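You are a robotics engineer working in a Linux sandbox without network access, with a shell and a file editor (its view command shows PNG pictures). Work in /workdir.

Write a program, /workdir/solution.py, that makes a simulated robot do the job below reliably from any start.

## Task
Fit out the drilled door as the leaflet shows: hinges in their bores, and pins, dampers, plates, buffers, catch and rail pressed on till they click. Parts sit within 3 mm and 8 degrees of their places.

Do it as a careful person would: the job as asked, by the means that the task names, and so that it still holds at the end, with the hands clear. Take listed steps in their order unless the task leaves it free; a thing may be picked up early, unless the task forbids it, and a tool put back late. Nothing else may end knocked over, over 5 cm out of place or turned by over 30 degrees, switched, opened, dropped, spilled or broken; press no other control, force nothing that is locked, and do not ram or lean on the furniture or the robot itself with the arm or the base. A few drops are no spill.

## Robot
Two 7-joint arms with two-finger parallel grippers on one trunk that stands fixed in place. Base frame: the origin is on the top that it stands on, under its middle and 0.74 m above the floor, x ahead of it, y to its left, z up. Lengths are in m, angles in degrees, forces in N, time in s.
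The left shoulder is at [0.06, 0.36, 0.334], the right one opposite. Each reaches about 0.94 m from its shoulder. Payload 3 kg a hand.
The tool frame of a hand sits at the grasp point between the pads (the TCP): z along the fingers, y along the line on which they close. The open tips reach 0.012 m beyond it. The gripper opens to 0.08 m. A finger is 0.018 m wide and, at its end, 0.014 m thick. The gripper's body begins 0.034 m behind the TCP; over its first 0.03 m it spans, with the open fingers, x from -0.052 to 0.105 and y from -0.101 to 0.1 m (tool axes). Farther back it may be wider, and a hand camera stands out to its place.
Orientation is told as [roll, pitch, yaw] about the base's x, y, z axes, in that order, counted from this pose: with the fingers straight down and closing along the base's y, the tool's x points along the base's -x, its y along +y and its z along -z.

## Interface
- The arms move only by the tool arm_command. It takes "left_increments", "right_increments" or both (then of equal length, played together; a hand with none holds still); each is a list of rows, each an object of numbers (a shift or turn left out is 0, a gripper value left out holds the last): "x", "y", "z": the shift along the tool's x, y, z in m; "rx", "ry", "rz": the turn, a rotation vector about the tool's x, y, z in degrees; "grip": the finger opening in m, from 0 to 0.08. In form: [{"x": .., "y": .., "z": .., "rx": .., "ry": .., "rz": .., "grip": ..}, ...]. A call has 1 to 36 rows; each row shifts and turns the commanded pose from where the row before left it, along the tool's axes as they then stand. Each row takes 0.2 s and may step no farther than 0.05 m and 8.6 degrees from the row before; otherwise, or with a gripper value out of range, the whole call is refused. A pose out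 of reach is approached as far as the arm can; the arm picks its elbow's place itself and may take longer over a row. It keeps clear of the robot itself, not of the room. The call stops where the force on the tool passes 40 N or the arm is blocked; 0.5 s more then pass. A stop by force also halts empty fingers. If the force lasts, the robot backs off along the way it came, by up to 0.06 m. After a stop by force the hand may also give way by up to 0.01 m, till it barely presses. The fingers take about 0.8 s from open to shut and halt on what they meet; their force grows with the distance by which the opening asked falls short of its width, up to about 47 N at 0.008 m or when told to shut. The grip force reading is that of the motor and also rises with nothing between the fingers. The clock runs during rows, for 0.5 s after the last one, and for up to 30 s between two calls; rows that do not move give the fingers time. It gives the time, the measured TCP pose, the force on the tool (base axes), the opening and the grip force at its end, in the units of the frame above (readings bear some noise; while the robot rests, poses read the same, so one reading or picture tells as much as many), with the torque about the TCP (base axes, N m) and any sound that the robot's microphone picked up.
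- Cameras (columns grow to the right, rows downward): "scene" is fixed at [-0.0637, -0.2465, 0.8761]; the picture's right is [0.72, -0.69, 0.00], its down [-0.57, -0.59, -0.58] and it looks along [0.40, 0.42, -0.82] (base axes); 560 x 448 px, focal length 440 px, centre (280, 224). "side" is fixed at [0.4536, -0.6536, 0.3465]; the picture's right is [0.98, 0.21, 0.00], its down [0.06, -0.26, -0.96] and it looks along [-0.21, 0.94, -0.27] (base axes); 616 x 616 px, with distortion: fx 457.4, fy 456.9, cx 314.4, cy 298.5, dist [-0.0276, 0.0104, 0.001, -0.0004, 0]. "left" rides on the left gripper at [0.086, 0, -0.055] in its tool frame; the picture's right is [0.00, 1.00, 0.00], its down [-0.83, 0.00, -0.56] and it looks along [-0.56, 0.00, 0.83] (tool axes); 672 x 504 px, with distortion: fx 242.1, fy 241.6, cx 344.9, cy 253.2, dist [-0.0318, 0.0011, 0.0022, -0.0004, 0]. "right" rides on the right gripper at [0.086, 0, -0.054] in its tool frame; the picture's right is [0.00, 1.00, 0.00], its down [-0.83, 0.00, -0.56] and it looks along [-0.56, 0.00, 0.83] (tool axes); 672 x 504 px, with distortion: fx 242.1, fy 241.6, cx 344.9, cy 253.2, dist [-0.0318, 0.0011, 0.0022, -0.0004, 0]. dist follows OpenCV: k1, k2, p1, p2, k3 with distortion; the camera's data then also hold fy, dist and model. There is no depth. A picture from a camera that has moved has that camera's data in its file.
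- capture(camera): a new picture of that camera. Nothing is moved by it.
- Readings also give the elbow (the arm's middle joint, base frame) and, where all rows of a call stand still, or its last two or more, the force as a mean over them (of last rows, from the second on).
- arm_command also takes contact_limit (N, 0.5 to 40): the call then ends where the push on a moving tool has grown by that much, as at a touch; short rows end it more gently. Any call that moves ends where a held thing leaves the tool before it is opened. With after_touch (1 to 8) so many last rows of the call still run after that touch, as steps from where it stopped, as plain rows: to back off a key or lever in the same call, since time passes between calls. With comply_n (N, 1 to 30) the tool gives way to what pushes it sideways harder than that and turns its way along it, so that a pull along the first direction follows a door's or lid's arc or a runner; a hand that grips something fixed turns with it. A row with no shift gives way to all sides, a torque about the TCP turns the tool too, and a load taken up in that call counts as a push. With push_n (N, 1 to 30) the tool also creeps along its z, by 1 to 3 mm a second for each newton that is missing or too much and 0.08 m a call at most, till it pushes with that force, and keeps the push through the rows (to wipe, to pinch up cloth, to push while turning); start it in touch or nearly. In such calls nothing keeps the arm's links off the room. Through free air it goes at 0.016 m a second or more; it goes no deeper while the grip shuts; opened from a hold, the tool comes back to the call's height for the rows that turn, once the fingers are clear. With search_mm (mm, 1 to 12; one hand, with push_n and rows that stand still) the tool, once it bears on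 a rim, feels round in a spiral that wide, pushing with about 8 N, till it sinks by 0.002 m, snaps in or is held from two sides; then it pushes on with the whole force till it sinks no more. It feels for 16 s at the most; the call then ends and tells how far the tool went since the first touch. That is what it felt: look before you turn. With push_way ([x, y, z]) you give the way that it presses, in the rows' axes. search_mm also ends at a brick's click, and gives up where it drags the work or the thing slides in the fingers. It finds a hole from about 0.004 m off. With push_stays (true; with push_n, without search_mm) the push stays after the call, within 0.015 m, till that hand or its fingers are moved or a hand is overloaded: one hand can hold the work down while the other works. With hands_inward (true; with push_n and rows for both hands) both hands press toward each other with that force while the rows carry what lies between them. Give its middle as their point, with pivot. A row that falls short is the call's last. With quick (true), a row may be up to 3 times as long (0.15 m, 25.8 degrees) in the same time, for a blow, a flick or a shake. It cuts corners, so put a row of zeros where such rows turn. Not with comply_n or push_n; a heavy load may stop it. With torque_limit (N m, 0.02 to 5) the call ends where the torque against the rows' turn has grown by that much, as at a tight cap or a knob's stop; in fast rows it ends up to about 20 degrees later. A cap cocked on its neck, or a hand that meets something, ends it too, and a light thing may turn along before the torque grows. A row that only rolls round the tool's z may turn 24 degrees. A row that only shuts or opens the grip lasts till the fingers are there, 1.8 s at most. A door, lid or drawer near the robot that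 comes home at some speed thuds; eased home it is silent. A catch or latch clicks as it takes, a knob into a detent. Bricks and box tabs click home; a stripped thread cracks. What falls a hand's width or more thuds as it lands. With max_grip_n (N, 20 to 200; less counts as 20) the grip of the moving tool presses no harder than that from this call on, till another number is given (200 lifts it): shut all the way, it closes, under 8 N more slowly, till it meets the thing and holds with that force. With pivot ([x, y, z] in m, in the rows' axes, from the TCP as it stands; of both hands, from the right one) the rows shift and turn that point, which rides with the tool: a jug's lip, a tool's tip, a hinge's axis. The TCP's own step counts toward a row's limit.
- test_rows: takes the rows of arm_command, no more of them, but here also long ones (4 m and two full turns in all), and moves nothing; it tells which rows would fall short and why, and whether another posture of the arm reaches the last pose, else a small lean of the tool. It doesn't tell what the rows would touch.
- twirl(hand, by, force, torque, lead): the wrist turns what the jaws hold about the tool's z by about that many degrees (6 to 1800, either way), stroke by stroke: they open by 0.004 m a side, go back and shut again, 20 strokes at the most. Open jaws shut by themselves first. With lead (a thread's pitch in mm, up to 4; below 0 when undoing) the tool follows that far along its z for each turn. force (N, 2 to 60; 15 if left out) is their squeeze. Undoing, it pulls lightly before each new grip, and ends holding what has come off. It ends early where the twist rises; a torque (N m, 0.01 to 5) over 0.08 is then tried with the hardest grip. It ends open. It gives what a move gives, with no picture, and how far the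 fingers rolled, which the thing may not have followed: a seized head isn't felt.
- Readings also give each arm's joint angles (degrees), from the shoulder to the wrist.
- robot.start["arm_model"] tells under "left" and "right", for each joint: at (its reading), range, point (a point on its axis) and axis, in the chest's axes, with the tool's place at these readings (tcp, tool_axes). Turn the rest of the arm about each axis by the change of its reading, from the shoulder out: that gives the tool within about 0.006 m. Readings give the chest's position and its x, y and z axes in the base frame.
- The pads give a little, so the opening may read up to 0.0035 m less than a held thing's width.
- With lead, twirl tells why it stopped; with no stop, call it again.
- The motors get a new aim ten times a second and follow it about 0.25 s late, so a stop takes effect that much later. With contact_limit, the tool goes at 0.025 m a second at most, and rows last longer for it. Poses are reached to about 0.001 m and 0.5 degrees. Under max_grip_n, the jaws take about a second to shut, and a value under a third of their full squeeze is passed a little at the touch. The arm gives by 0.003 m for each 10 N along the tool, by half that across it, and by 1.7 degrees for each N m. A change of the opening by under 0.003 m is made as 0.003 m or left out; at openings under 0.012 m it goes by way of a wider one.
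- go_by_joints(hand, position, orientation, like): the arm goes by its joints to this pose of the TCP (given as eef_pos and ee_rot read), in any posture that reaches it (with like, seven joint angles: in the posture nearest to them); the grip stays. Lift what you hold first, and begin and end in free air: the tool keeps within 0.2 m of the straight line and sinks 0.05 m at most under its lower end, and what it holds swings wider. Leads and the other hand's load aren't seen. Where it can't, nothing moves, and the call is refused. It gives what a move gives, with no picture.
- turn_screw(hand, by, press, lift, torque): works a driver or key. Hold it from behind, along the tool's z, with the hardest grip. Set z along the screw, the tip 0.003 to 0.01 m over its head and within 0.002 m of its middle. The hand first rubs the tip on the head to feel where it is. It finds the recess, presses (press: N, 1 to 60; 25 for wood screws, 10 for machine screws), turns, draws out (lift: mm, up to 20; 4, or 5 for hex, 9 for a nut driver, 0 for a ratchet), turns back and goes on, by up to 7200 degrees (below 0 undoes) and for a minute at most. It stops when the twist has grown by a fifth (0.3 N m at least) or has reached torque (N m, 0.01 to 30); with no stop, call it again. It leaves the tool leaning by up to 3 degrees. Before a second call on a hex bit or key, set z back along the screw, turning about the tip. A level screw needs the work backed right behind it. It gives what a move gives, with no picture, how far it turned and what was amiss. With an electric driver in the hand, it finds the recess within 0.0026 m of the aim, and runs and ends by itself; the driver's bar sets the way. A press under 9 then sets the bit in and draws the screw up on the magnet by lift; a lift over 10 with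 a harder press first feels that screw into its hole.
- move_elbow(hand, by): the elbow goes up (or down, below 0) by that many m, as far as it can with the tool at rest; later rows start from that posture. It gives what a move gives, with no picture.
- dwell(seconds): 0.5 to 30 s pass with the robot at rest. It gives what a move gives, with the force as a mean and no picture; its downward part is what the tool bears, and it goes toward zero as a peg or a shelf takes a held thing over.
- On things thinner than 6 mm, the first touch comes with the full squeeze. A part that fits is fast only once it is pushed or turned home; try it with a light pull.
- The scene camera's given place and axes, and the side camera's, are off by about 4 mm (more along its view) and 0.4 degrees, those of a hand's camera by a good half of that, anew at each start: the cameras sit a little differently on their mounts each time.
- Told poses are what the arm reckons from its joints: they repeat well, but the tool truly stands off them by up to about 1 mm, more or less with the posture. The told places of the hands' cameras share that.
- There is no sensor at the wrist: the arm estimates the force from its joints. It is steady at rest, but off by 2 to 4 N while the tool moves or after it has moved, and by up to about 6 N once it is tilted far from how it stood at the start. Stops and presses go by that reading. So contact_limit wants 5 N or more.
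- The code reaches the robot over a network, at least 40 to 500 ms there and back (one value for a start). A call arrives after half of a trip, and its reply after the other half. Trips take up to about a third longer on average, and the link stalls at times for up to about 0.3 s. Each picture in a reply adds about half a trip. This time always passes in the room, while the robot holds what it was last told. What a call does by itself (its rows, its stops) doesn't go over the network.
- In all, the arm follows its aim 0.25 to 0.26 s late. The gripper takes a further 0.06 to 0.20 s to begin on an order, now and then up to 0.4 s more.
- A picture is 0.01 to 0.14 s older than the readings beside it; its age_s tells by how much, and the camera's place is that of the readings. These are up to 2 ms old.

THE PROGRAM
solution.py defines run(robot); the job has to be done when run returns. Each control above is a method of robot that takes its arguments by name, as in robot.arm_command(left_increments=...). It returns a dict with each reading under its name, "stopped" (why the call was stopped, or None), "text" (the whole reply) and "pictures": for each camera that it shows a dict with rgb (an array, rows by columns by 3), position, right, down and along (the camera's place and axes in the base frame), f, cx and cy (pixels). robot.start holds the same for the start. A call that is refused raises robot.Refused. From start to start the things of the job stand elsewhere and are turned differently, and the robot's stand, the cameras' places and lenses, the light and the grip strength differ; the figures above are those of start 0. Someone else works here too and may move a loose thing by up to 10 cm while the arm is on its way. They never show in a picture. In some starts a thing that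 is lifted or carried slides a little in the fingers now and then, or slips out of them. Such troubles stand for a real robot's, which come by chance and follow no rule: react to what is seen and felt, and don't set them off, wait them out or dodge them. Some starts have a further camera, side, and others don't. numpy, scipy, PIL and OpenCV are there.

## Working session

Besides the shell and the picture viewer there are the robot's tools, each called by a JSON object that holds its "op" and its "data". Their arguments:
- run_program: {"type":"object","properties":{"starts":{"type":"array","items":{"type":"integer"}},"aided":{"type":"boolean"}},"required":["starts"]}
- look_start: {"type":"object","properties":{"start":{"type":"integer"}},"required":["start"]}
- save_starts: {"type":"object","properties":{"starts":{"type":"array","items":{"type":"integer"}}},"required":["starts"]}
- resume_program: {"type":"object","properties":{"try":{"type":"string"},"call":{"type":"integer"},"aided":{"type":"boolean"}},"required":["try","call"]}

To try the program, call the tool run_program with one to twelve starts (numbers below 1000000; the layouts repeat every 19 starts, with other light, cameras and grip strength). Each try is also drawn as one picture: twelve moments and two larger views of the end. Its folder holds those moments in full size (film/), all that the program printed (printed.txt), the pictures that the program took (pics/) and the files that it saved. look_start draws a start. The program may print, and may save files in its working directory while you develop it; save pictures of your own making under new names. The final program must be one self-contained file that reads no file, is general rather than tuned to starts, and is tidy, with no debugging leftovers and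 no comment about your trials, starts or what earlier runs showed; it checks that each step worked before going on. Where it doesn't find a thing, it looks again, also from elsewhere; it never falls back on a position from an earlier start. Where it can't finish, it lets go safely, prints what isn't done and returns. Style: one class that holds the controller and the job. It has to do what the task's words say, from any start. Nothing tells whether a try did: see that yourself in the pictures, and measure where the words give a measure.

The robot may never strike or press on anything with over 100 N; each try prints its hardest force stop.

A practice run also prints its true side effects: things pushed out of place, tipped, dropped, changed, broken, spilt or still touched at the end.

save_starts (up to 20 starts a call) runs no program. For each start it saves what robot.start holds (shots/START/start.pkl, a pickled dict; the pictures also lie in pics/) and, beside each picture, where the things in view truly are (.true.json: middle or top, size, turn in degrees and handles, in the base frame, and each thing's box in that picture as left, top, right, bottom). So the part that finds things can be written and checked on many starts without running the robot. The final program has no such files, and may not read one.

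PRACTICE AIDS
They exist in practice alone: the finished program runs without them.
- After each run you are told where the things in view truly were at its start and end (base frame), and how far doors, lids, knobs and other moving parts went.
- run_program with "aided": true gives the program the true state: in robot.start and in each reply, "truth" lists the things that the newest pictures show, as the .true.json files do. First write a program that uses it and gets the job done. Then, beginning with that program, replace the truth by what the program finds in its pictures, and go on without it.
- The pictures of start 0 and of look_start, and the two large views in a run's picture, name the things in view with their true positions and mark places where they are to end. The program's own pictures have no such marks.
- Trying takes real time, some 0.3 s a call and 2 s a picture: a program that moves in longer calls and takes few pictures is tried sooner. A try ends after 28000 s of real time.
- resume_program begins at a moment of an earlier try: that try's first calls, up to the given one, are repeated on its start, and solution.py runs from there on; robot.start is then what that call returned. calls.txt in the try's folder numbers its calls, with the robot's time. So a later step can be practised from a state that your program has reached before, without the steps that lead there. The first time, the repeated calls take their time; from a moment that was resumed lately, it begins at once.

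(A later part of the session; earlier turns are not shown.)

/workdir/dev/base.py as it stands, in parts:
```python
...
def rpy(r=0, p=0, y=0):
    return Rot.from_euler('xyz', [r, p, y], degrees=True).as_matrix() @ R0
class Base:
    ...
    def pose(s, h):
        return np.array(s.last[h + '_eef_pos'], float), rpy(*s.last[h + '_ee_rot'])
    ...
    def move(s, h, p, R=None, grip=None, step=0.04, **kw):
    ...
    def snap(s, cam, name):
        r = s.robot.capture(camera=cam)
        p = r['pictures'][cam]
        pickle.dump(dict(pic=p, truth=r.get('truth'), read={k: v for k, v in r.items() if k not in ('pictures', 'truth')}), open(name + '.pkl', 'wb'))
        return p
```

{"op": "run_program", "data": {"starts": [0], "aided": true}}

```text
start 0: the program ran to its end; ended at 20 s after 20 calls; force stops 8, the hardest at 61 N; side effects: door fittings leaflet is still touched; picture: runs/002_start0/film.png
truly, at the start (base frame, m): cup hinge middle [0.205, 0.635, 0.016], turned 27.0 degrees; cup hinge middle [0.325, 0.445, 0.044], turned -90.0 degrees; hinge damper middle [0.451, 0.583, 0.018], turned -39.0 degrees; cross plate middle [0.236, 0.44, 0.021], turned -90.0 degrees; hinge damper middle [0.433, 0.322, 0.02], turned 163.0 degrees; cross plate middle [0.13, 0.549, 0.01], turned 106.0 degrees; locking pin middle [0.231, -0.09, 0.015], turned 60.0 degrees; locking pin middle [0.34, -0.014, 0.015], turned 76.0 degrees; locking pin middle [0.287, -0.045, 0.024], turned -90.0 degrees; locking pin middle [0.295, -0.093, 0.015], turned 136.0 degrees; door buffer middle [0.307, -0.149, 0.016], turned 79.0 degrees; door buffer middle [0.492, -0.085, 0.007], turned -121.0 degrees; catch button middle [0.271, -0.171, 0.02], turned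 -100.0 degrees; glove rail middle [0.31, -0.12, 0.04], turned 0.0 degrees; door leaflet middle [0.565, 0.195, 0.133], turned -90.0 degrees; green kit board middle [0.31, 0.195, 0.013], turned -90.0 degrees
truly, at the end (base frame, m): cup hinge middle [0.205, 0.635, 0.016], turned 27.0 degrees; cup hinge middle [0.325, 0.445, 0.044], turned -90.0 degrees; hinge damper middle [0.45, 0.585, 0.017], turned -32.0 degrees; cross plate middle [0.236, 0.44, 0.021], turned -90.0 degrees; hinge damper middle [0.433, 0.322, 0.02], turned 163.0 degrees; cross plate middle [0.13, 0.549, 0.01], turned 106.0 degrees; locking pin middle [0.231, -0.09, 0.015], turned 60.0 degrees; locking pin middle [0.34, -0.014, 0.015], turned 77.0 degrees; locking pin middle [0.287, -0.045, 0.024], turned -90.0 degrees; locking pin middle [0.295, -0.093, 0.015], turned 136.0 degrees; door buffer middle [0.307, -0.149, 0.016], turned 79.0 degrees; door buffer middle [0.492, -0.085, 0.007], turned -121.0 degrees; catch button middle [0.271, -0.171, 0.02], turned -100.0 degrees; glove rail middle [0.31, -0.12, 0.04], turned 0.0 degrees; door leaflet middle [0.472, 0.359, 0.162], turned -91.0 degrees; drilled door middle [0.29, 0.195, 0.018], turned -90.0 degrees
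 9.5  -0.22] stopped in row 3 (right hand): the force on the tool passed its limit at 40 N (the readings are from after the stop); the commanded pose is now the measured one [-0.2, 1.1, 2.4] [35.2, 9.3, 10.4, 117.3, -7.4, 49.9, 50.2] t 4.5
move right [0.53  0.195 0.22 ] err [-21.8 -81.9  50.7] [-0.19  5.6  -0.14] stopped in row 3 (right hand): the force on the tool passed its limit at 51 N (the readings are from after the stop); the commanded pose is now the measured one [-0.4, 1.3, 3.4] [38.3, 18.3, 10.6, 105.2, -13.4, 51.4, 56.3] t 6.3
move right [0.53 0.3  0.22] err [  -7.1 -102.1   53.1] [1.17 3.5  0.08] stopped in row 4 (right hand): the force on the tool passed its limit at 53 N (the readings are from after the stop); the commanded pose is now the measured one [-3.9, -1.5, -0.5] [43.4, 30.5, 10.7, 86.8, -16.6, 56.2, 60.9] t 8.1
move right [0.47 0.3  0.14] err [ 54.3 -92.6 130.1] [-0.09  2.6  -0.32] stopped in row 3 (right hand): the force on the tool passed its limit at 44 N (the readings are from after the stop); the commanded pose is now the measured one [-0.4, 1.6, 3.9] [44.9, 32.6, 10.0, 83.6, -18.2, 58.0, 62.2] t 9.7
move right [0.47  0.195 0.14 ] err [ 44.5  12.8 131.6] [-0.28  2.5  -0.47] stopped in row 2 (right hand): the force on the tool passed its limit at 61 N (the readings are from after the stop); the commanded pose is now the measured one [-1.0, 1.5, 0.9] [45.5, 31.5, 10.0, 85.1, -18.4, 57.8, 63.2] t 11.2
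move right [0.47 0.09 0.14] err [ 42.1 103.2 133.1] [ 2.91  0.66 -0.94] stopped in row 3 (right hand): the force on the tool passed its limit at 52 N (the readings are from after the stop); the commanded pose is now the measured one [0.0, -1.1, 5.7] [44.3, 27.1, 9.8, 92.9, -18.5, 50.8, 64.5] t 12.8
move right [0.38  0.195 0.2  ] err [89.1 -1.1 69.7] [  1.47 -23.42  -1.84] stopped in row 3 (right hand): the force on the tool passed its limit at 49 N (the readings are from after the stop); the commanded pose is now the measured one [-1.5, 0.4, 6.4] [42.3, 26.5, 13.9, 92.6, -9.4, 58.5, 60.8] t 14.5
move right [ 0.35 -0.08  0.14] err [ 98.3 234.4 126.8] [  6.98 -20.69  -1.49] stopped in row 3 (right hand): the force on the tool passed its limit at 45 N (the readings are from after the stop); the commanded pose is now the measured one [0.3, 0.8, 0.3] [37.1, 17.7, 16.3, 107.4, -1.6, 49.5, 53.7] t 16.3
move left [0.33  0.445 0.1  ] err [-0.7  0.4 -0.3] [0.1 0.  0.1] None [-1.7, 0.5, 1.8] [-65.3, -16.8, 63.1, 173.7, 47.5, 20.4, -48.8] t 19.2
```

View /workdir/runs/002_start0/film.png

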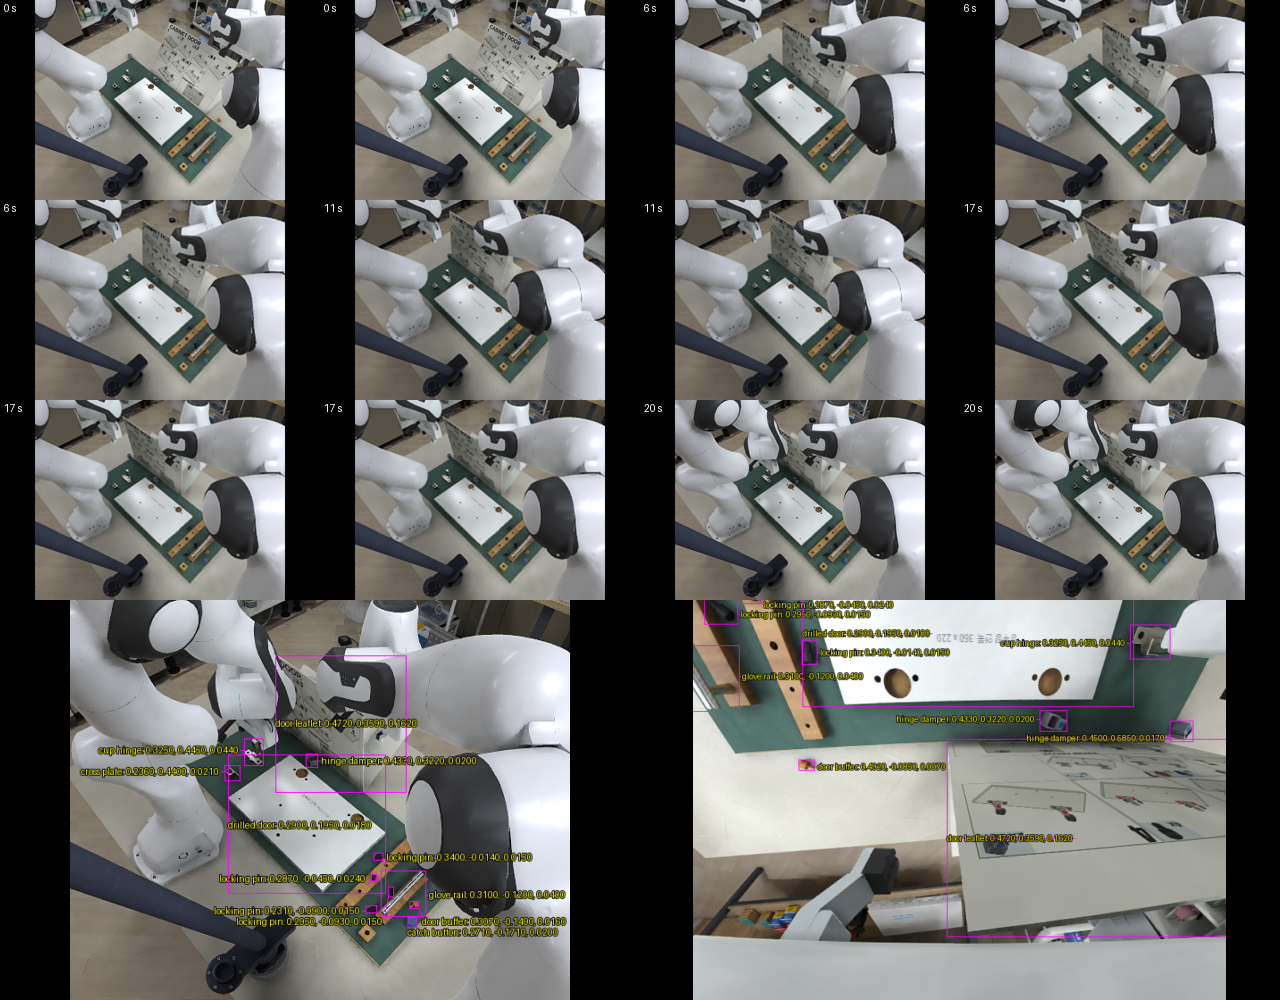

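```bash
cd /workdir/runs/002_start0; ls -R . | head -80; head -c 3500 printed.txt; cat calls.txt | head -30
```

```text
.:
calls.txt
door.pkl
film
film.png
hinge.pkl
leaf0.pkl
leaf1.pkl
leaf2.pkl
leaf3.pkl
leaf4.pkl
leaf5.pkl
pics
printed.txt
rack.pkl
solution.py

./film:
00_0s.png
01_0s.png
02_6s.png
03_6s.png
04_6s.png
05_11s.png
06_11s.png
07_17s.png
08_17s.png
09_17s.png
10_20s.png
11_20s.png

./pics:
000_left.json
000_left.png
000_right.json
000_right.png
000_scene.json
000_scene.png
000_side.json
000_side.png
004_right.json
004_right.png
007_right.json
007_right.png
009_right.json
009_right.png
011_right.json
011_right.png
013_right.json
013_right.png
016_right.json
016_right.png
018_right.json
018_right.png
020_right.json
020_right.png
023_left.json
023_left.png
/workdir/runs/002_start0 ['.link', 'solution.py', 'printed.txt', 'pics'] True ['Refused', 'start']
move right [0.45 0.03 0.3 ] err [-0.5  0.3  0.1] [ 0.  -0.1  0. ] None [-0.2, 1.9, 0.9] [34.5, 2.5, 10.7, 120.5, -0.6, 57.0, 45.5] t 1.9
time: 1.9
left_eef_pos: [0.4102, 0.521, 0.294]
left_ee_rot: [0.0, 0.0, 0.0]
left_contact_force: [-0.1, 0.0, 0.1]
left_moment: [0.03, 0.0, -0.03]
left_finger_gap: 0.0801
left_gripper_force: 0.0
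left_joint angles: [-26.8, -26.0, 2.1, 151.0, 1.1, 55.0, -25.6]
left_elbow: [0.0039, 0.3281, 0.6541]
right_eef_pos: [0.4495, 0.0303, 0.3001]
right_ee_rot: [0.0, -0.1, 0.0]
right_contact_force: [-0.2, 1.9, 0.9]
right_moment: [-0.2, -0.06, -0.17]
right_finger_gap: 0.0801
right_gripper_force: 0.0
right_joint angles: [34.5, 2.5, 10.7, 120.5, -0.6, 57.0, 45.5]
right_elbow: [0.1289, -0.294, 0.6461]
right joints allow a turn about the tool's z of: [70.0, -250.0]
chest position: [0.0002, 0.0001, 0.3339]
chest axes: [[1.0, -0.0001, 0.0], [0.0001, 1.0, 0.0], [0.0, 0.0, 1.0]] ['stopped', 'text', 'time', 'left_eef_pos', 'left_ee_rot', 'left_contact_force', 'left_moment', 'left_finger_gap', 'left_gripper_force', 'left_joint angles', 'left_elbow', 'right_eef_pos', 'right_ee_rot', 'right_contact_force', 'right_moment', 'right_finger_gap', 'right_gripper_force', 'right_joint angles', 'right_elbow', "right joints allow a turn about the tool's z of", 'chest position', 'chest axes', 'truth', 'pictures'] []
move left [0.33 0.55 0.25] err [ 0.1  0.4 -0.3] [-0.1 -0.1 -0.1] None [1.5, -0.6, 0.9] [-31.3, -33.1, -4.3, 163.6, -2.9, 49.4, -33.1] t 3.2
move right [0.53 0.09 0.22] err [-47.5 -36.8  50. ] [-0.08  9.5  -0.22] stopped in row 3 (right hand): the force on the tool passed its limit at 40 N (the readings are from after the stop); the commanded pose is now the measured one [-0.2, 1.1, 2.4] [35.2, 9.3, 10.4, 117.3, -7.4, 49.9, 50.2] t 4.5
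move right [0.53  0.195 0.22 ] err [-21.8 -81.9  50.7] [-0.19  5.6  -0.14] stopped in row 3 (right hand): the force on the tool passed its limit at 51 N (the readings are from after the stop); the commanded pose is now the measured one [-0.4, 1.3, 3.4] [38.3, 18.3, 10.6, 105.2, -13.4, 51.4, 56.3] t 6.3
move right [0.53 0.3  0.22] err [  -7.1 -102.1   53.1] [1.17 3.5  0.08] stopped in row 4 (right hand): the force on the tool passed its limit at 53 N (the readings are from after the stop); the commanded pose is now the measured one [-3.9, -1.5, -0.5] [43.4, 30.5, 10.7, 86.8, -16.6, 56.2, 60.9] t 8.1
move right [0.47 0.3  0.14] err [ 54.3 -92.6 130.1] [-0.09  2.6  -0.32] stopped in row 3 (right hand): the force on the tool passed its limit at 44 N (the readings are from after the stop); the commanded pose is now the measured one [-0.4, 1.6, 3.9] [44.9, 32.6, 10.0, 83.6, -18.2, 58.0, 62.2] t 9.7
move right [0.47  0.195 0.14 ] err [ 44.5  12.8 131.6] [-0.28  2.5  -0.47] stopped in row 2 (right hand): the force on the tool passed its limit at 61 N (the readings are from after the stop); the commanded pose is now the measured one [-1.0, 1.5, 0.9] [45.5, 31.5, 10.0, 85.1, -18.4, 57.8, 63.2] t 11.2
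move right [0.47 0.09 0.14] err [ 42.1 103.2 133.1] [ 2.91  0.66 -0.94] stopped in row 3 (right hand): the force on the tool passed its limit at 52 N (the readings are from after the stop); the commanded pose is now the measured one [0.0, -1.1, 5.7] [44.3, 27.1, 9.8, 92.9, -18.5, 50.8, 64.5] t 12.8
move right [0.38  0.195 0.2  ] err [89.1 -1.1 69.7] [  1.47 -23.42  -1.84] stopped in row 3 (right hand): the force on 1 1.9 s arm_command
2 3.2 s arm_command
3 4.5 s arm_command
4 4.8 s capture
5 6.3 s arm_command
6 6.5 s capture
7 8.1 s arm_command
8 8.4 s capture
9 9.7 s arm_command
10 9.9 s capture
11 11.2 s arm_command
12 11.5 s capture
13 12.8 s arm_command
14 13.1 s capture
15 14.5 s arm_command
16 14.8 s capture
17 16.3 s arm_command
18 16.7 s capture
19 19.2 s arm_command
20 19.4 s capture
```

```bash
cd /workdir; cat > solution.py <<'EOF'
import sys; sys.path.insert(0, '/workdir/dev')
from base import *
def run(robot):
    b = Base(robot)
    p, _ = b.pose('right')
    b.move('right', [p[0], p[1], 0.34], rpy())
    b.move('right', [0.45, 0.03, 0.34], rpy())
    b.move('left', [0.33, 0.60, 0.29], rpy())
    for i, (y, z, x) in enumerate([(0.07, 0.22, 0.56), (0.195, 0.22, 0.56), (0.32, 0.22, 0.56), (0.32, 0.15, 0.50), (0.195, 0.15, 0.50), (0.07, 0.15, 0.50), (0.12, 0.08, 0.46), (0.27, 0.08, 0.46)]):
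        if i == 0: b.move('right', [0.45, 0.07, 0.24], rpy())
        b.move('right', [x, y, z], rpy(0, 0, 0))
        b.snap('right', 'leaf%d' % i)
    b.move('right', [0.36, 0.195, 0.17], rpy(0, 20, 0))
    b.snap('right', 'door')
    b.move('right', [0.33, -0.08, 0.12], rpy(0, 20, 0))
    b.snap('right', 'rack')
    b.move('left', [0.33, 0.445, 0.10], rpy(0, 0, 0))
    b.snap('left', 'hinge')
    b.snap('side', 'side')
EOF
```

```text
(no output)
```

{"op": "run_program", "data": {"starts": [0], "aided": true}}

```text
start 0: the program ran to its end; ended at 30 s after 27 calls; force stops 0; side effects: none; picture: runs/003_start0/film.png
truly, at the start (base frame, m): cup hinge middle [0.205, 0.635, 0.016], turned 27.0 degrees; cup hinge middle [0.325, 0.445, 0.044], turned -90.0 degrees; hinge damper middle [0.451, 0.583, 0.018], turned -39.0 degrees; cross plate middle [0.236, 0.44, 0.021], turned -90.0 degrees; hinge damper middle [0.433, 0.322, 0.02], turned 163.0 degrees; cross plate middle [0.13, 0.549, 0.01], turned 106.0 degrees; locking pin middle [0.231, -0.09, 0.015], turned 60.0 degrees; locking pin middle [0.34, -0.014, 0.015], turned 76.0 degrees; locking pin middle [0.287, -0.045, 0.024], turned -90.0 degrees; locking pin middle [0.295, -0.093, 0.015], turned 136.0 degrees; door buffer middle [0.307, -0.149, 0.016], turned 79.0 degrees; door buffer middle [0.492, -0.085, 0.007], turned -121.0 degrees; catch button middle [0.271, -0.171, 0.02], turned -100.0 degrees; glove rail middle [0.31, -0.12, 0.04], turned 0.0 degrees; door leaflet middle [0.565, 0.195, 0.133], turned -90.0 degrees; green kit board middle [0.31, 0.195, 0.013], turned -90.0 degrees
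truly, at the end (base frame, m): cup hinge middle [0.205, 0.635, 0.016], turned 27.0 degrees; cup hinge middle [0.325, 0.445, 0.044], turned -90.0 degrees; hinge damper middle [0.451, 0.583, 0.018], turned -39.0 degrees; cross plate middle [0.236, 0.44, 0.021], turned -90.0 degrees; hinge damper middle [0.433, 0.322, 0.02], turned 163.0 degrees; cross plate middle [0.13, 0.549, 0.01], turned 106.0 degrees; locking pin middle [0.231, -0.09, 0.015], turned 60.0 degrees; locking pin middle [0.34, -0.014, 0.015], turned 76.0 degrees; locking pin middle [0.287, -0.045, 0.024], turned -90.0 degrees; locking pin middle [0.295, -0.093, 0.015], turned 136.0 degrees; door buffer middle [0.307, -0.149, 0.016], turned 79.0 degrees; door buffer middle [0.492, -0.085, 0.007], turned -121.0 degrees; catch button middle [0.271, -0.171, 0.02], turned -100.0 degrees; glove rail middle [0.31, -0.12, 0.04], turned 0.0 degrees; drilled door middle [0.29, 0.195, 0.018], turned -90.0 degrees; green kit board middle [0.31, 0.195, 0.013], turned -90.0 degrees
move right [0.6427 0.0339 0.34  ] err [-0.1 -0.3  0.4] [0. 0. 0.] None [0.0, 1.0, 0.1] [29.6, 28.6, 5.9, 77.3, -2.9, 74.3, 35.6] t 1.1
move right [0.45 0.03 0.34] err [-0.2  0.  -0.7] [ 0.1 -0.2 -0.1] None [-1.0, 0.9, 0.2] [34.2, 0.2, 10.9, 117.2, -0.2, 62.4, 45.2] t 2.9
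move left [0.33 0.6  0.29] err [-0.6  0.4  0.3] [-0.2 -0.2 -0.1] None [-0.3, 0.7, 1.5] [-33.6, -30.9, -8.1, 155.2, -4.8, 55.5, -38.0] t 4.3
move right [0.45 0.07 0.24] err [-0.2  0.3  0.5] [-0.1  0.   0. ] None [-0.7, 1.4, 1.2] [36.0, 11.7, 12.3, 117.9, -3.2, 50.8, 50.0] t 5.7
move right [0.56 0.07 0.22] err [ 0.7 -0.2 -0.5] [0.  0.1 0. ] None [-0.2, 1.1, 0.3] [32.5, 26.1, 9.3, 99.7, -4.9, 54.7, 43.7] t 7.2
move right [0.56  0.195 0.22 ] err [-0.5  0.  -0.5] [-0.2  0.   0. ] None [-1.3, 1.1, 0.1] [41.4, 43.2, 9.8, 71.4, -7.4, 66.1, 51.6] t 9.2
move right [0.56 0.32 0.22] err [ -0.9 -51.7   1.4] [ 0.3 -0.2  0. ] None [-0.3, 1.3, 0.9] [49.3, 68.0, 8.2, 26.7, -7.6, 85.1, 53.0] t 11.2
move right [0.5  0.32 0.15] err [-0.5 -1.7  0.3] [ 0.3 -0.2 -0.1] None [-0.3, 1.3, 1.1] [56.2, 74.3, 3.4, 25.5, -3.4, 79.9, 57.8] t 13.0
move right [0.5   0.195 0.15 ] err [ 1.   1.7 -0.6] [ 0.1  0.3 -0. ] None [-1.0, 1.1, 0.2] [51.8, 40.1, -0.2, 87.0, 0.5, 53.0, 51.3] t 15.3
move right [0.5  0.07 0.15] err [-0.4 -0.7  1.1] [-0.1 -0.3 -0. ] None [-0.5, 1.0, -0.9] [45.8, 24.7, -1.5, 113.1, 0.6, 42.1, 44.0] t 17.2
move right [0.46 0.12 0.08] err [-0.2 -0.1 -0.3] [-0.1  0.3 -0.1] None [0.2, 0.1, 0.5] [50.1, 34.1, 0.0, 110.0, 0.2, 36.2, 50.1] t 19.2
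move right [0.46 0.27 0.08] err [-0.3  0.2 -0.7] [-0.3  0.4 -0.1] None [-0.6, 0.7, 0.1] [56.9, 54.0, 0.9, 73.2, -0.8, 53.3, 58.0] t 21.1
move right [0.36  0.195 0.17 ] err [-1.6  0.1 -0.3] [ 0.19 -0.7   0.33] None [-0.7, 0.8, 0.2] [48.7, 30.8, 10.2, 99.3, 12.7, 61.3, 50.5] t 23.0
move right [ 0.33 -0.08  0.12] err [ 0.4 -0.9  0.5] [0.09 0.1  0.07] None [-1.1, 1.3, -0.2] [35.3, 4.5, 6.5, 147.7, 18.4, 44.6, 26.7] t 25.8
move left [0.33  0.445 0.1  ] err [-0.6  0.6 -0.7] [0.1 0.  0. ] None [-0.2, 1.1, 1.9] [-65.1, -16.5, 62.8, 173.7, 47.1, 20.1, -48.5] t 28.9
```

```bash
cd /workdir; cat > dev/leafrect.py <<'EOF'
import pickle, numpy as np, cv2
def proj(p, P):
    d = P - np.array(p['position']); z = d @ np.array(p['along'])
    x = d @ np.array(p['right']) / z; y = d @ np.array(p['down']) / z
    k1,k2,p1,p2,k3 = p.get('dist', np.zeros(5)); r2 = x*x+y*y; g = 1+k1*r2+k2*r2*r2+k3*r2**3
    xd = x*g+2*p1*x*y+p2*(r2+2*x*x); yd = y*g+p1*(r2+2*y*y)+2*p2*x*y
    return p['f']*xd+p['cx'], p.get('fy',p['f'])*yd+p['cy']
if __name__=='__main__':
    ims=[]
    for i in range(8):
        p=pickle.load(open(f'runs/003_start0/leaf{i}.pkl','rb'))['pic']
        ims.append(p['rgb'][::-1,::-1,::-1][80:])
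    cv2.imwrite('pics/leaf.png',np.vstack([np.hstack(ims[2::-1]),np.hstack(ims[3:6])]))
EOF
python3 dev/leafrect.py
```

```text
(no output)
```

View /workdir/pics/leaf.png

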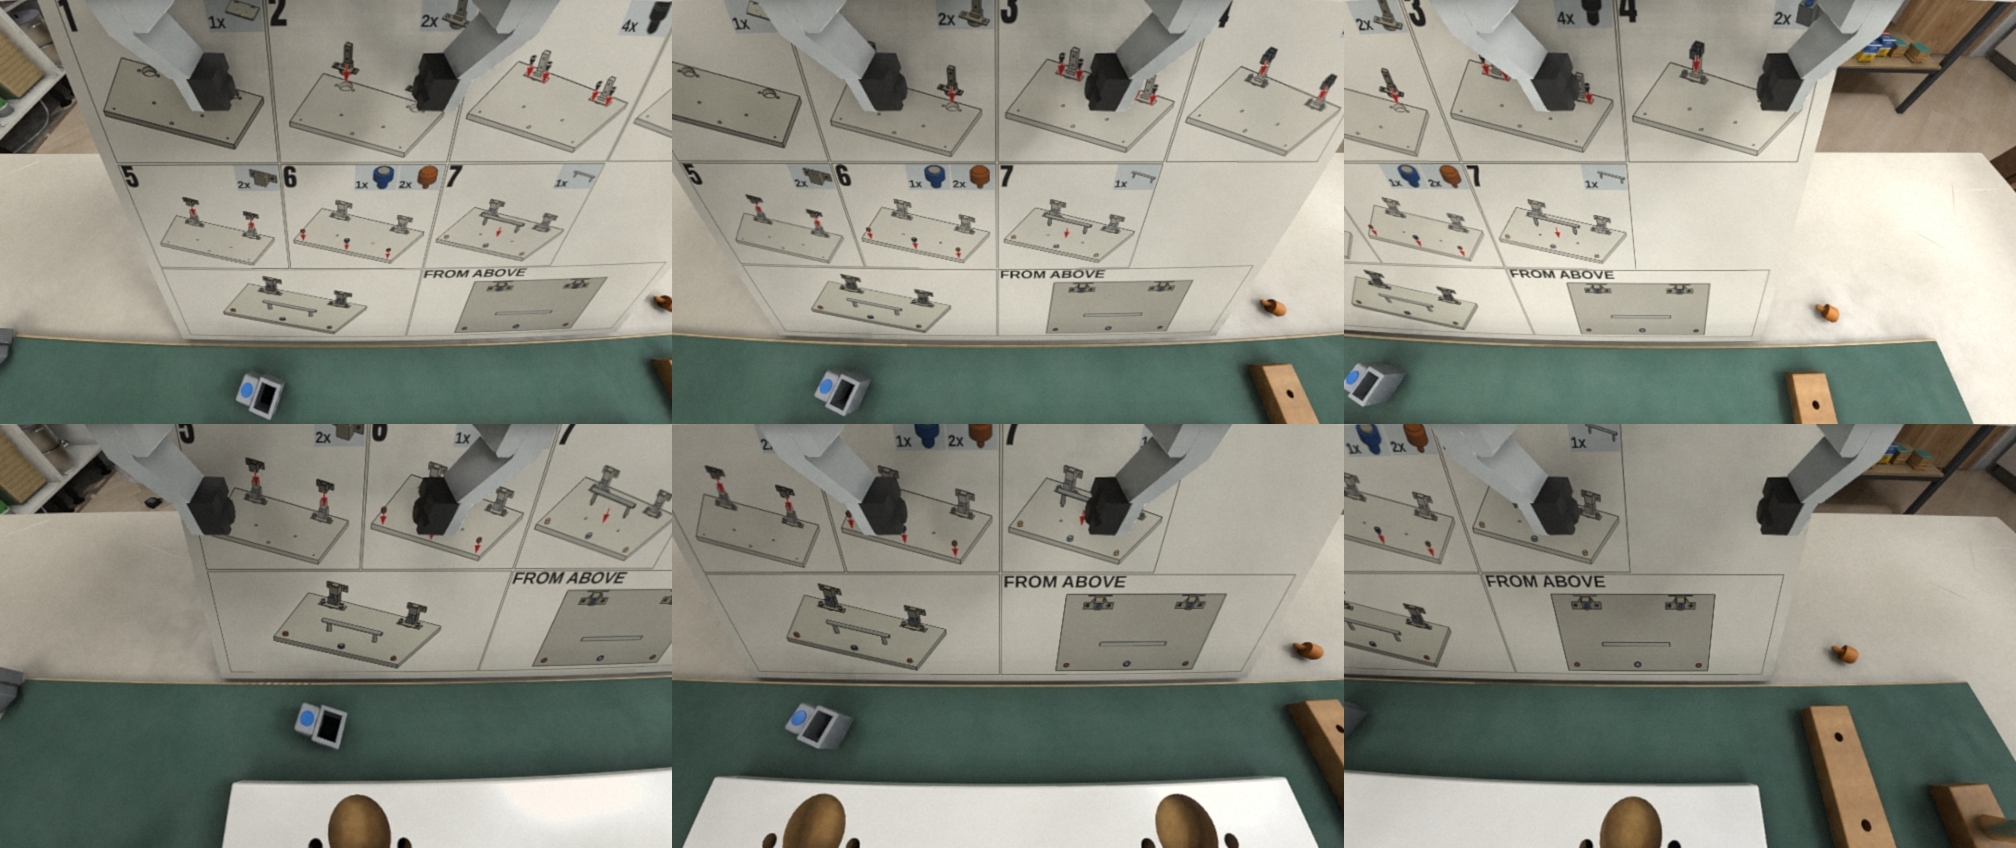

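```bash
cd /workdir; python3 -c "
import pickle,cv2,numpy as np
L=lambda n: pickle.load(open(f'runs/003_start0/{n}.pkl','rb'))['pic']['rgb'][::-1,::-1,::-1]
a=np.vstack([np.hstack([L('door'),L('rack')]),np.hstack([L('hinge'),L('leaf7')])])
cv2.imwrite('pics/a.png',cv2.resize(a,None,fx=1.4,fy=1.4,interpolation=cv2.INTER_CUBIC))
"; ls runs/003_start0/pics
```

```text
000_left.json
000_left.png
000_right.json
000_right.png
000_scene.json
000_scene.png
000_side.json
000_side.png
007_right.json
007_right.png
009_right.json
009_right.png
012_right.json
012_right.png
014_right.json
014_right.png
016_right.json
016_right.png
019_right.json
019_right.png
021_right.json
021_right.png
023_right.json
023_right.png
026_right.json
026_right.png
028_right.json
028_right.png
031_left.json
031_left.png
032_side.json
032_side.png
```

View /workdir/pics/a.png

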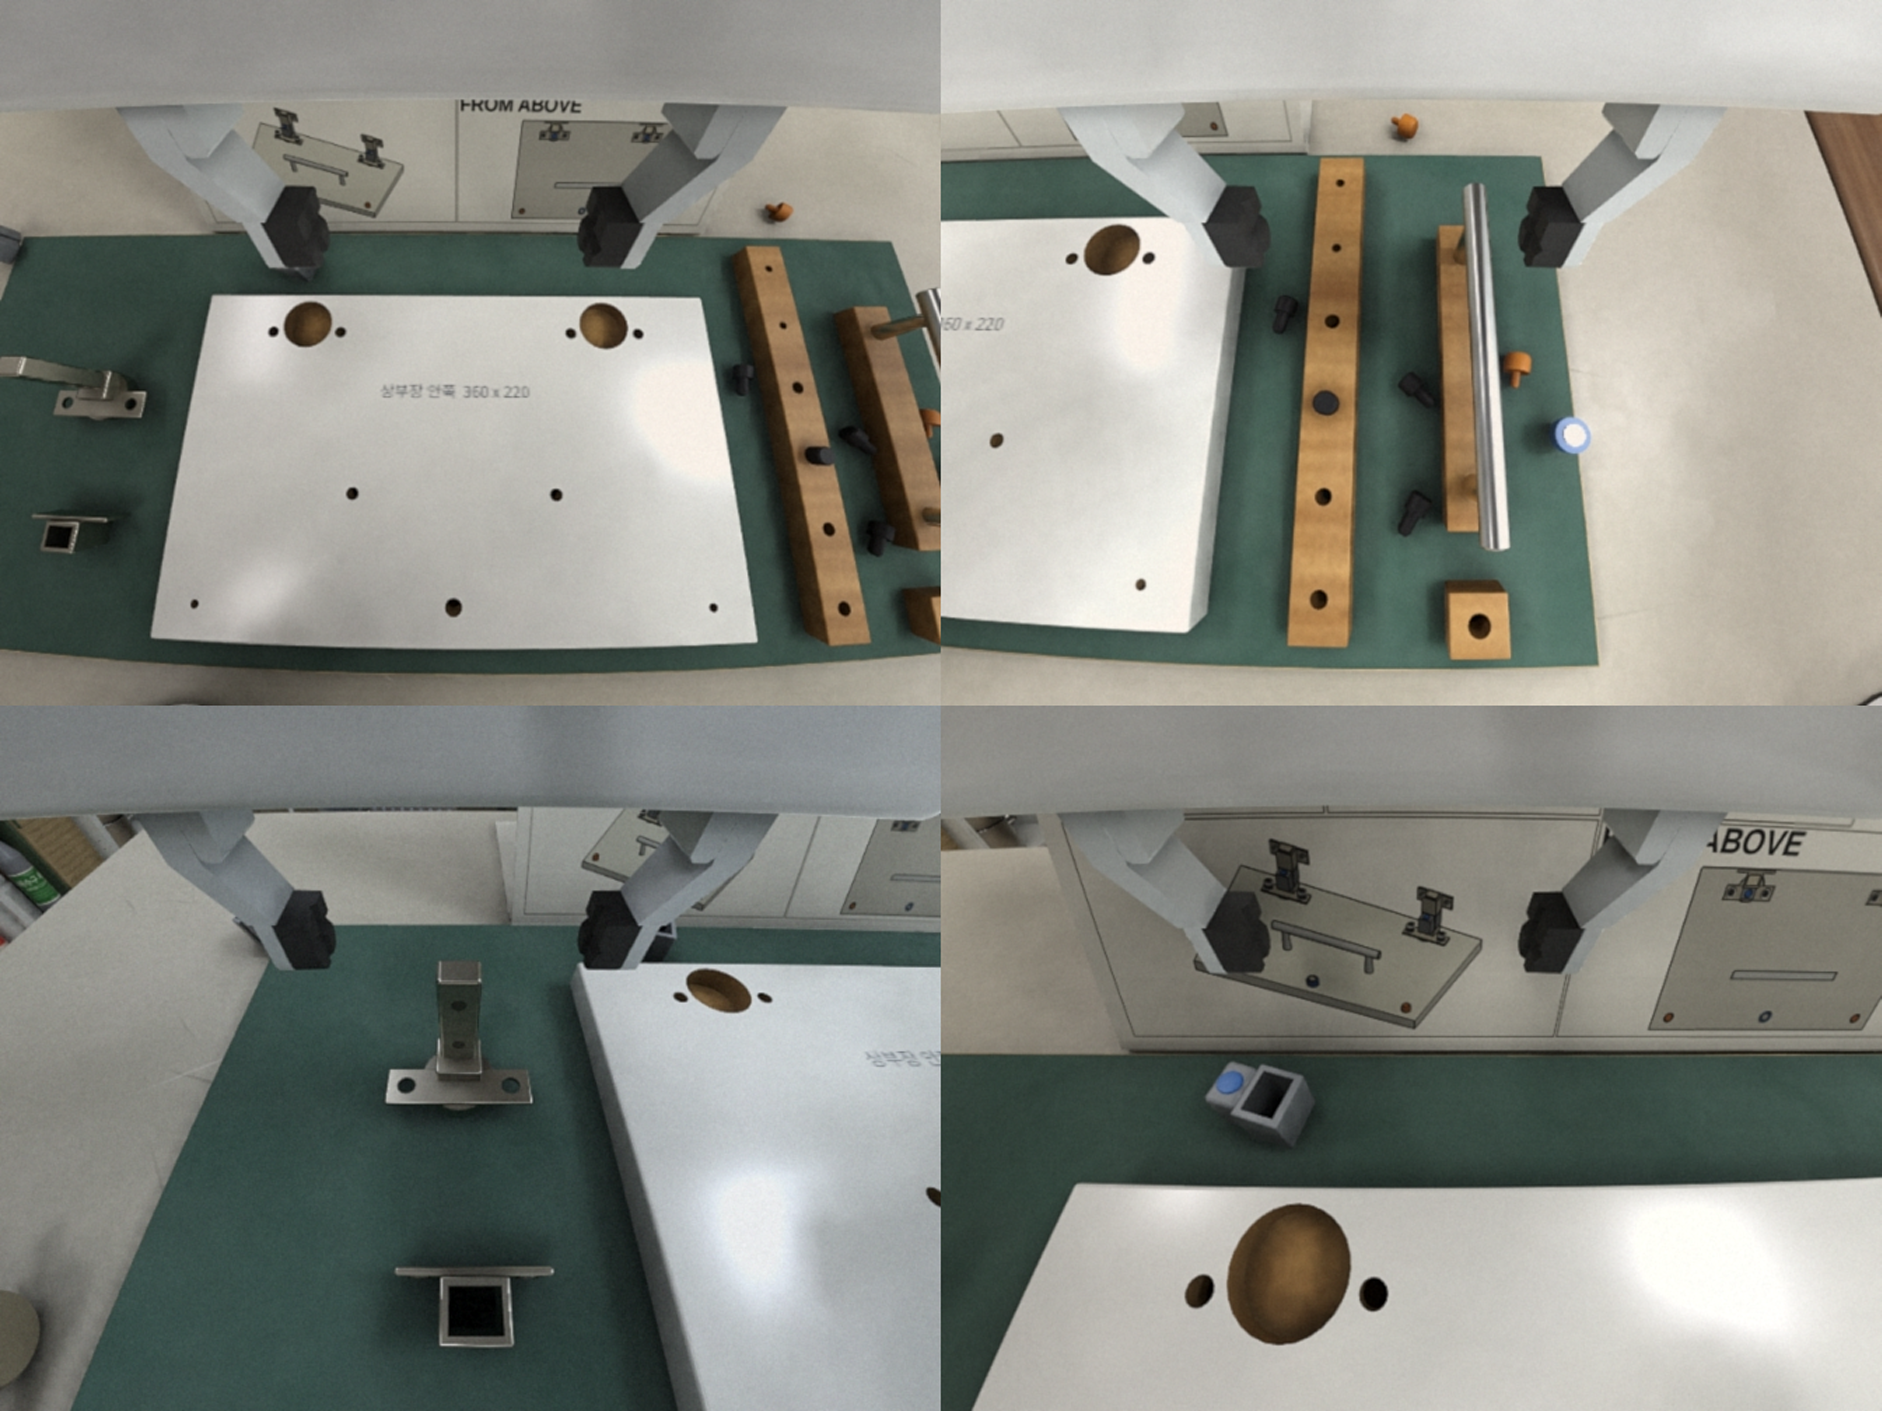

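```bash
cd /workdir; cat > solution.py <<'EOF'
import sys; sys.path.insert(0, '/workdir/dev')
from base import *
def run(robot):
    b = Base(robot)
    p, _ = b.pose('right')
    b.move('right', [p[0], p[1], 0.34], rpy())
    b.move('right', [0.45, -0.30, 0.30], rpy())
    b.move('right', [0.39, -0.33, 0.17], rpy(0, 0, 12))
    b.snap('side', 'g0')
    b.move('right', [0.39, -0.33, 0.17], rpy(0, 0, 12), grip=0.0)
    robot.dwell(seconds=1)
    b.snap('side', 'g1')
    b.snap('right', 'g1h')
    b.move('right', [0.39, -0.33, 0.17], rpy(0, 0, 102))
    b.snap('side', 'g2')
    b.move('right', [0.39, -0.33, 0.17], rpy(0, 0, 102), grip=0.08)
    robot.dwell(seconds=1)
    b.snap('side', 'g3')
    b.move('right', [0.39, -0.33, 0.17], rpy(0, 0, 12), grip=0.02)
    b.move('right', [0.39, -0.33, 0.17], rpy(0, 0, -60))
    b.snap('side', 'g4')
    b.snap('right', 'g4h')
EOF
```

```text
(no output)
```

{"op": "run_program", "data": {"starts": [0]}}

```text
start 0: the program ran to its end; ended at 24 s after 17 calls; force stops 0; side effects: none; picture: runs/004_start0/film.png
truly, at the start (base frame, m): cup hinge middle [0.205, 0.635, 0.016], turned 27.0 degrees; cup hinge middle [0.325, 0.445, 0.044], turned -90.0 degrees; hinge damper middle [0.451, 0.583, 0.018], turned -39.0 degrees; cross plate middle [0.236, 0.44, 0.021], turned -90.0 degrees; hinge damper middle [0.433, 0.322, 0.02], turned 163.0 degrees; cross plate middle [0.13, 0.549, 0.01], turned 106.0 degrees; locking pin middle [0.231, -0.09, 0.015], turned 60.0 degrees; locking pin middle [0.34, -0.014, 0.015], turned 76.0 degrees; locking pin middle [0.287, -0.045, 0.024], turned -90.0 degrees; locking pin middle [0.295, -0.093, 0.015], turned 136.0 degrees; door buffer middle [0.307, -0.149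, 0.016], turned 79.0 degrees; door buffer middle [0.492, -0.085, 0.007], turned -121.0 degrees; catch button middle [0.271, -0.171, 0.02], turned -100.0 degrees; glove rail middle [0.31, -0.12, 0.04], turned 0.0 degrees; door leaflet middle [0.565, 0.195, 0.133], turned -90.0 degrees; green kit board middle [0.31, 0.195, 0.013], turned -90.0 degrees
truly, at the end (base frame, m): cup hinge middle [0.205, 0.635, 0.016], turned 27.0 degrees; cup hinge middle [0.325, 0.445, 0.044], turned -90.0 degrees; hinge damper middle [0.451, 0.583, 0.018], turned -39.0 degrees; cross plate middle [0.236, 0.44, 0.021], turned -90.0 degrees; hinge damper middle [0.433, 0.322, 0.02], turned 163.0 degrees; locking pin middle [0.231, -0.09, 0.015], turned 60.0 degrees; locking pin middle [0.34, -0.014, 0.015], turned 76.0 degrees; locking pin middle [0.287, -0.045, 0.024], turned -90.0 degrees; locking pin middle [0.295, -0.093, 0.015], turned 136.0 degrees; door buffer middle [0.307, -0.149, 0.016], turned 79.0 degrees; door buffer middle [0.492, -0.085, 0.007], turned -121.0 degrees; catch button middle [0.271, -0.171, 0.02], turned -100.0 degrees; glove rail middle [0.31, -0.12, 0.04], turned 0.0 degrees; chopstick middle [0.176, -0.57, 0.002], turned -90.0 degrees; chopstick middle [0.16, -0.57, 0.002], turned -90.0 degrees; door leaflet middle [0.565, 0.195, 0.133], turned -90.0 degrees
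move right [0.6427 0.0339 0.34  ] err [ 0.  -0.2  0.3] [0. 0. 0.] None [0.1, 0.6, 0.7] [29.6, 28.6, 5.9, 77.3, -2.9, 74.3, 35.6] t 1.3
move right [ 0.45 -0.3   0.3 ] err [-1.  -0.3 -0.7] [ 0.2 -0.1  0. ] None [-0.7, 0.6, 0.8] [14.3, -25.0, -5.5, 149.4, -2.6, 55.4, 10.8] t 4.0
move right [ 0.39 -0.33  0.17] err [-0.4  0.1  0.9] [-0.29 -0.06  0.1 ] None [-0.4, 1.5, 1.3] [13.3, -20.3, -9.6, 167.9, -6.7, 32.3, -2.1] t 5.7
move right [ 0.39 -0.33  0.17] err [ 0.6 -0.5 -0.3] [-0.06  0.29 -0.  ] None [-0.4, 1.3, 1.1] [13.5, -19.8, -9.9, 167.6, -6.3, 32.4, -2.6] t 7.6
move right [ 0.39 -0.33  0.17] err [-0.3 -0.1  0.6] [ 0.22 -0.06  0.2 ] None [-0.6, 0.9, 0.7] [29.1, -22.1, -28.6, 167.5, -18.6, 33.4, -84.2] t 13.3
move right [ 0.39 -0.33  0.17] err [ 0.2  0.7 -0.2] [ 0.22 -0.06 -0.3 ] None [-0.8, 0.7, 0.7] [29.2, -21.8, -28.5, 167.4, -18.4, 33.3, -83.7] t 15.2
move right [ 0.39 -0.33  0.17] err [-0.3 -0.2 -0.7] [-0.17 -0.14 -0.  ] None [-0.8, 1.1, 0.9] [13.4, -20.0, -9.8, 168.0, -6.8, 31.8, -2.0] t 20.6
move right [ 0.39 -0.33  0.17] err [ 0.2 -0.2  0.3] [-0.32  0.16 -0.2 ] None [-0.4, 0.5, 0.4] [1.2, -19.9, 4.7, 167.8, 2.5, 32.3, 63.8] t 23.4
```

```bash
cd /workdir; cat > dev/gv.py <<'EOF'
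import pickle,cv2,numpy as np,sys
sys.path.insert(0,'dev')
from leafrect import proj
from base import rpy
def rect(n, axis):
    d=pickle.load(open(f'runs/004_start0/{n}.pkl','rb')); p=d['pic']; r=d['read']
    T=np.array(r['right_eef_pos']); R=rpy(*r['right_ee_rot'])
    S=2.6
    a,z=np.meshgrid(np.arange(-150,150,1/S),np.arange(-230,30,1/S))
    P=T+ (a[...,None]*R[:,axis]+z[...,None]*R[:,2])/1000
    u,v=proj(p,P)
    im=cv2.remap(p['rgb'][...,::-1].copy(),u.astype('f4'),v.astype('f4'),cv2.INTER_CUBIC)
    for k in range(-150,150,25):
        x=int((k+150)*S); cv2.line(im,(x,0),(x,im.shape[0]),(0,0,255) if k==0 else (0,200,0),1); cv2.putText(im,str(k),(x+2,12),0,0.4,(0,255,255))
    for k in range(-225,30,25):
        y=int((k+230)*S); cv2.line(im,(0,y),(im.shape[1],y),(0,0,255) if k==0 else (0,200,0),1); cv2.putText(im,str(k),(2,y-2),0,0.4,(0,255,255))
    return im
cv2.imwrite('pics/a.png',np.vstack([np.hstack([rect('g0',0),rect('g1',0)]),np.hstack([rect('g2',1),rect('g3',1)])]))
EOF
python3 dev/gv.py
```

```text
Traceback (most recent call last):
  File "/workdir/dev/gv.py", line 18, in <module>
    cv2.imwrite('pics/a.png',np.vstack([np.hstack([rect('g0',0),rect('g1',0)]),np.hstack([rect('g2',1),rect('g3',1)])]))
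                                                   ~~~~^^^^^^^^
  File "/workdir/dev/gv.py", line 7, in rect
    T=np.array(r['right_eef_pos']); R=rpy(*r['right_ee_rot'])
               ~^^^^^^^^^^^^^^^^^
KeyError: 'right_eef_pos'
```

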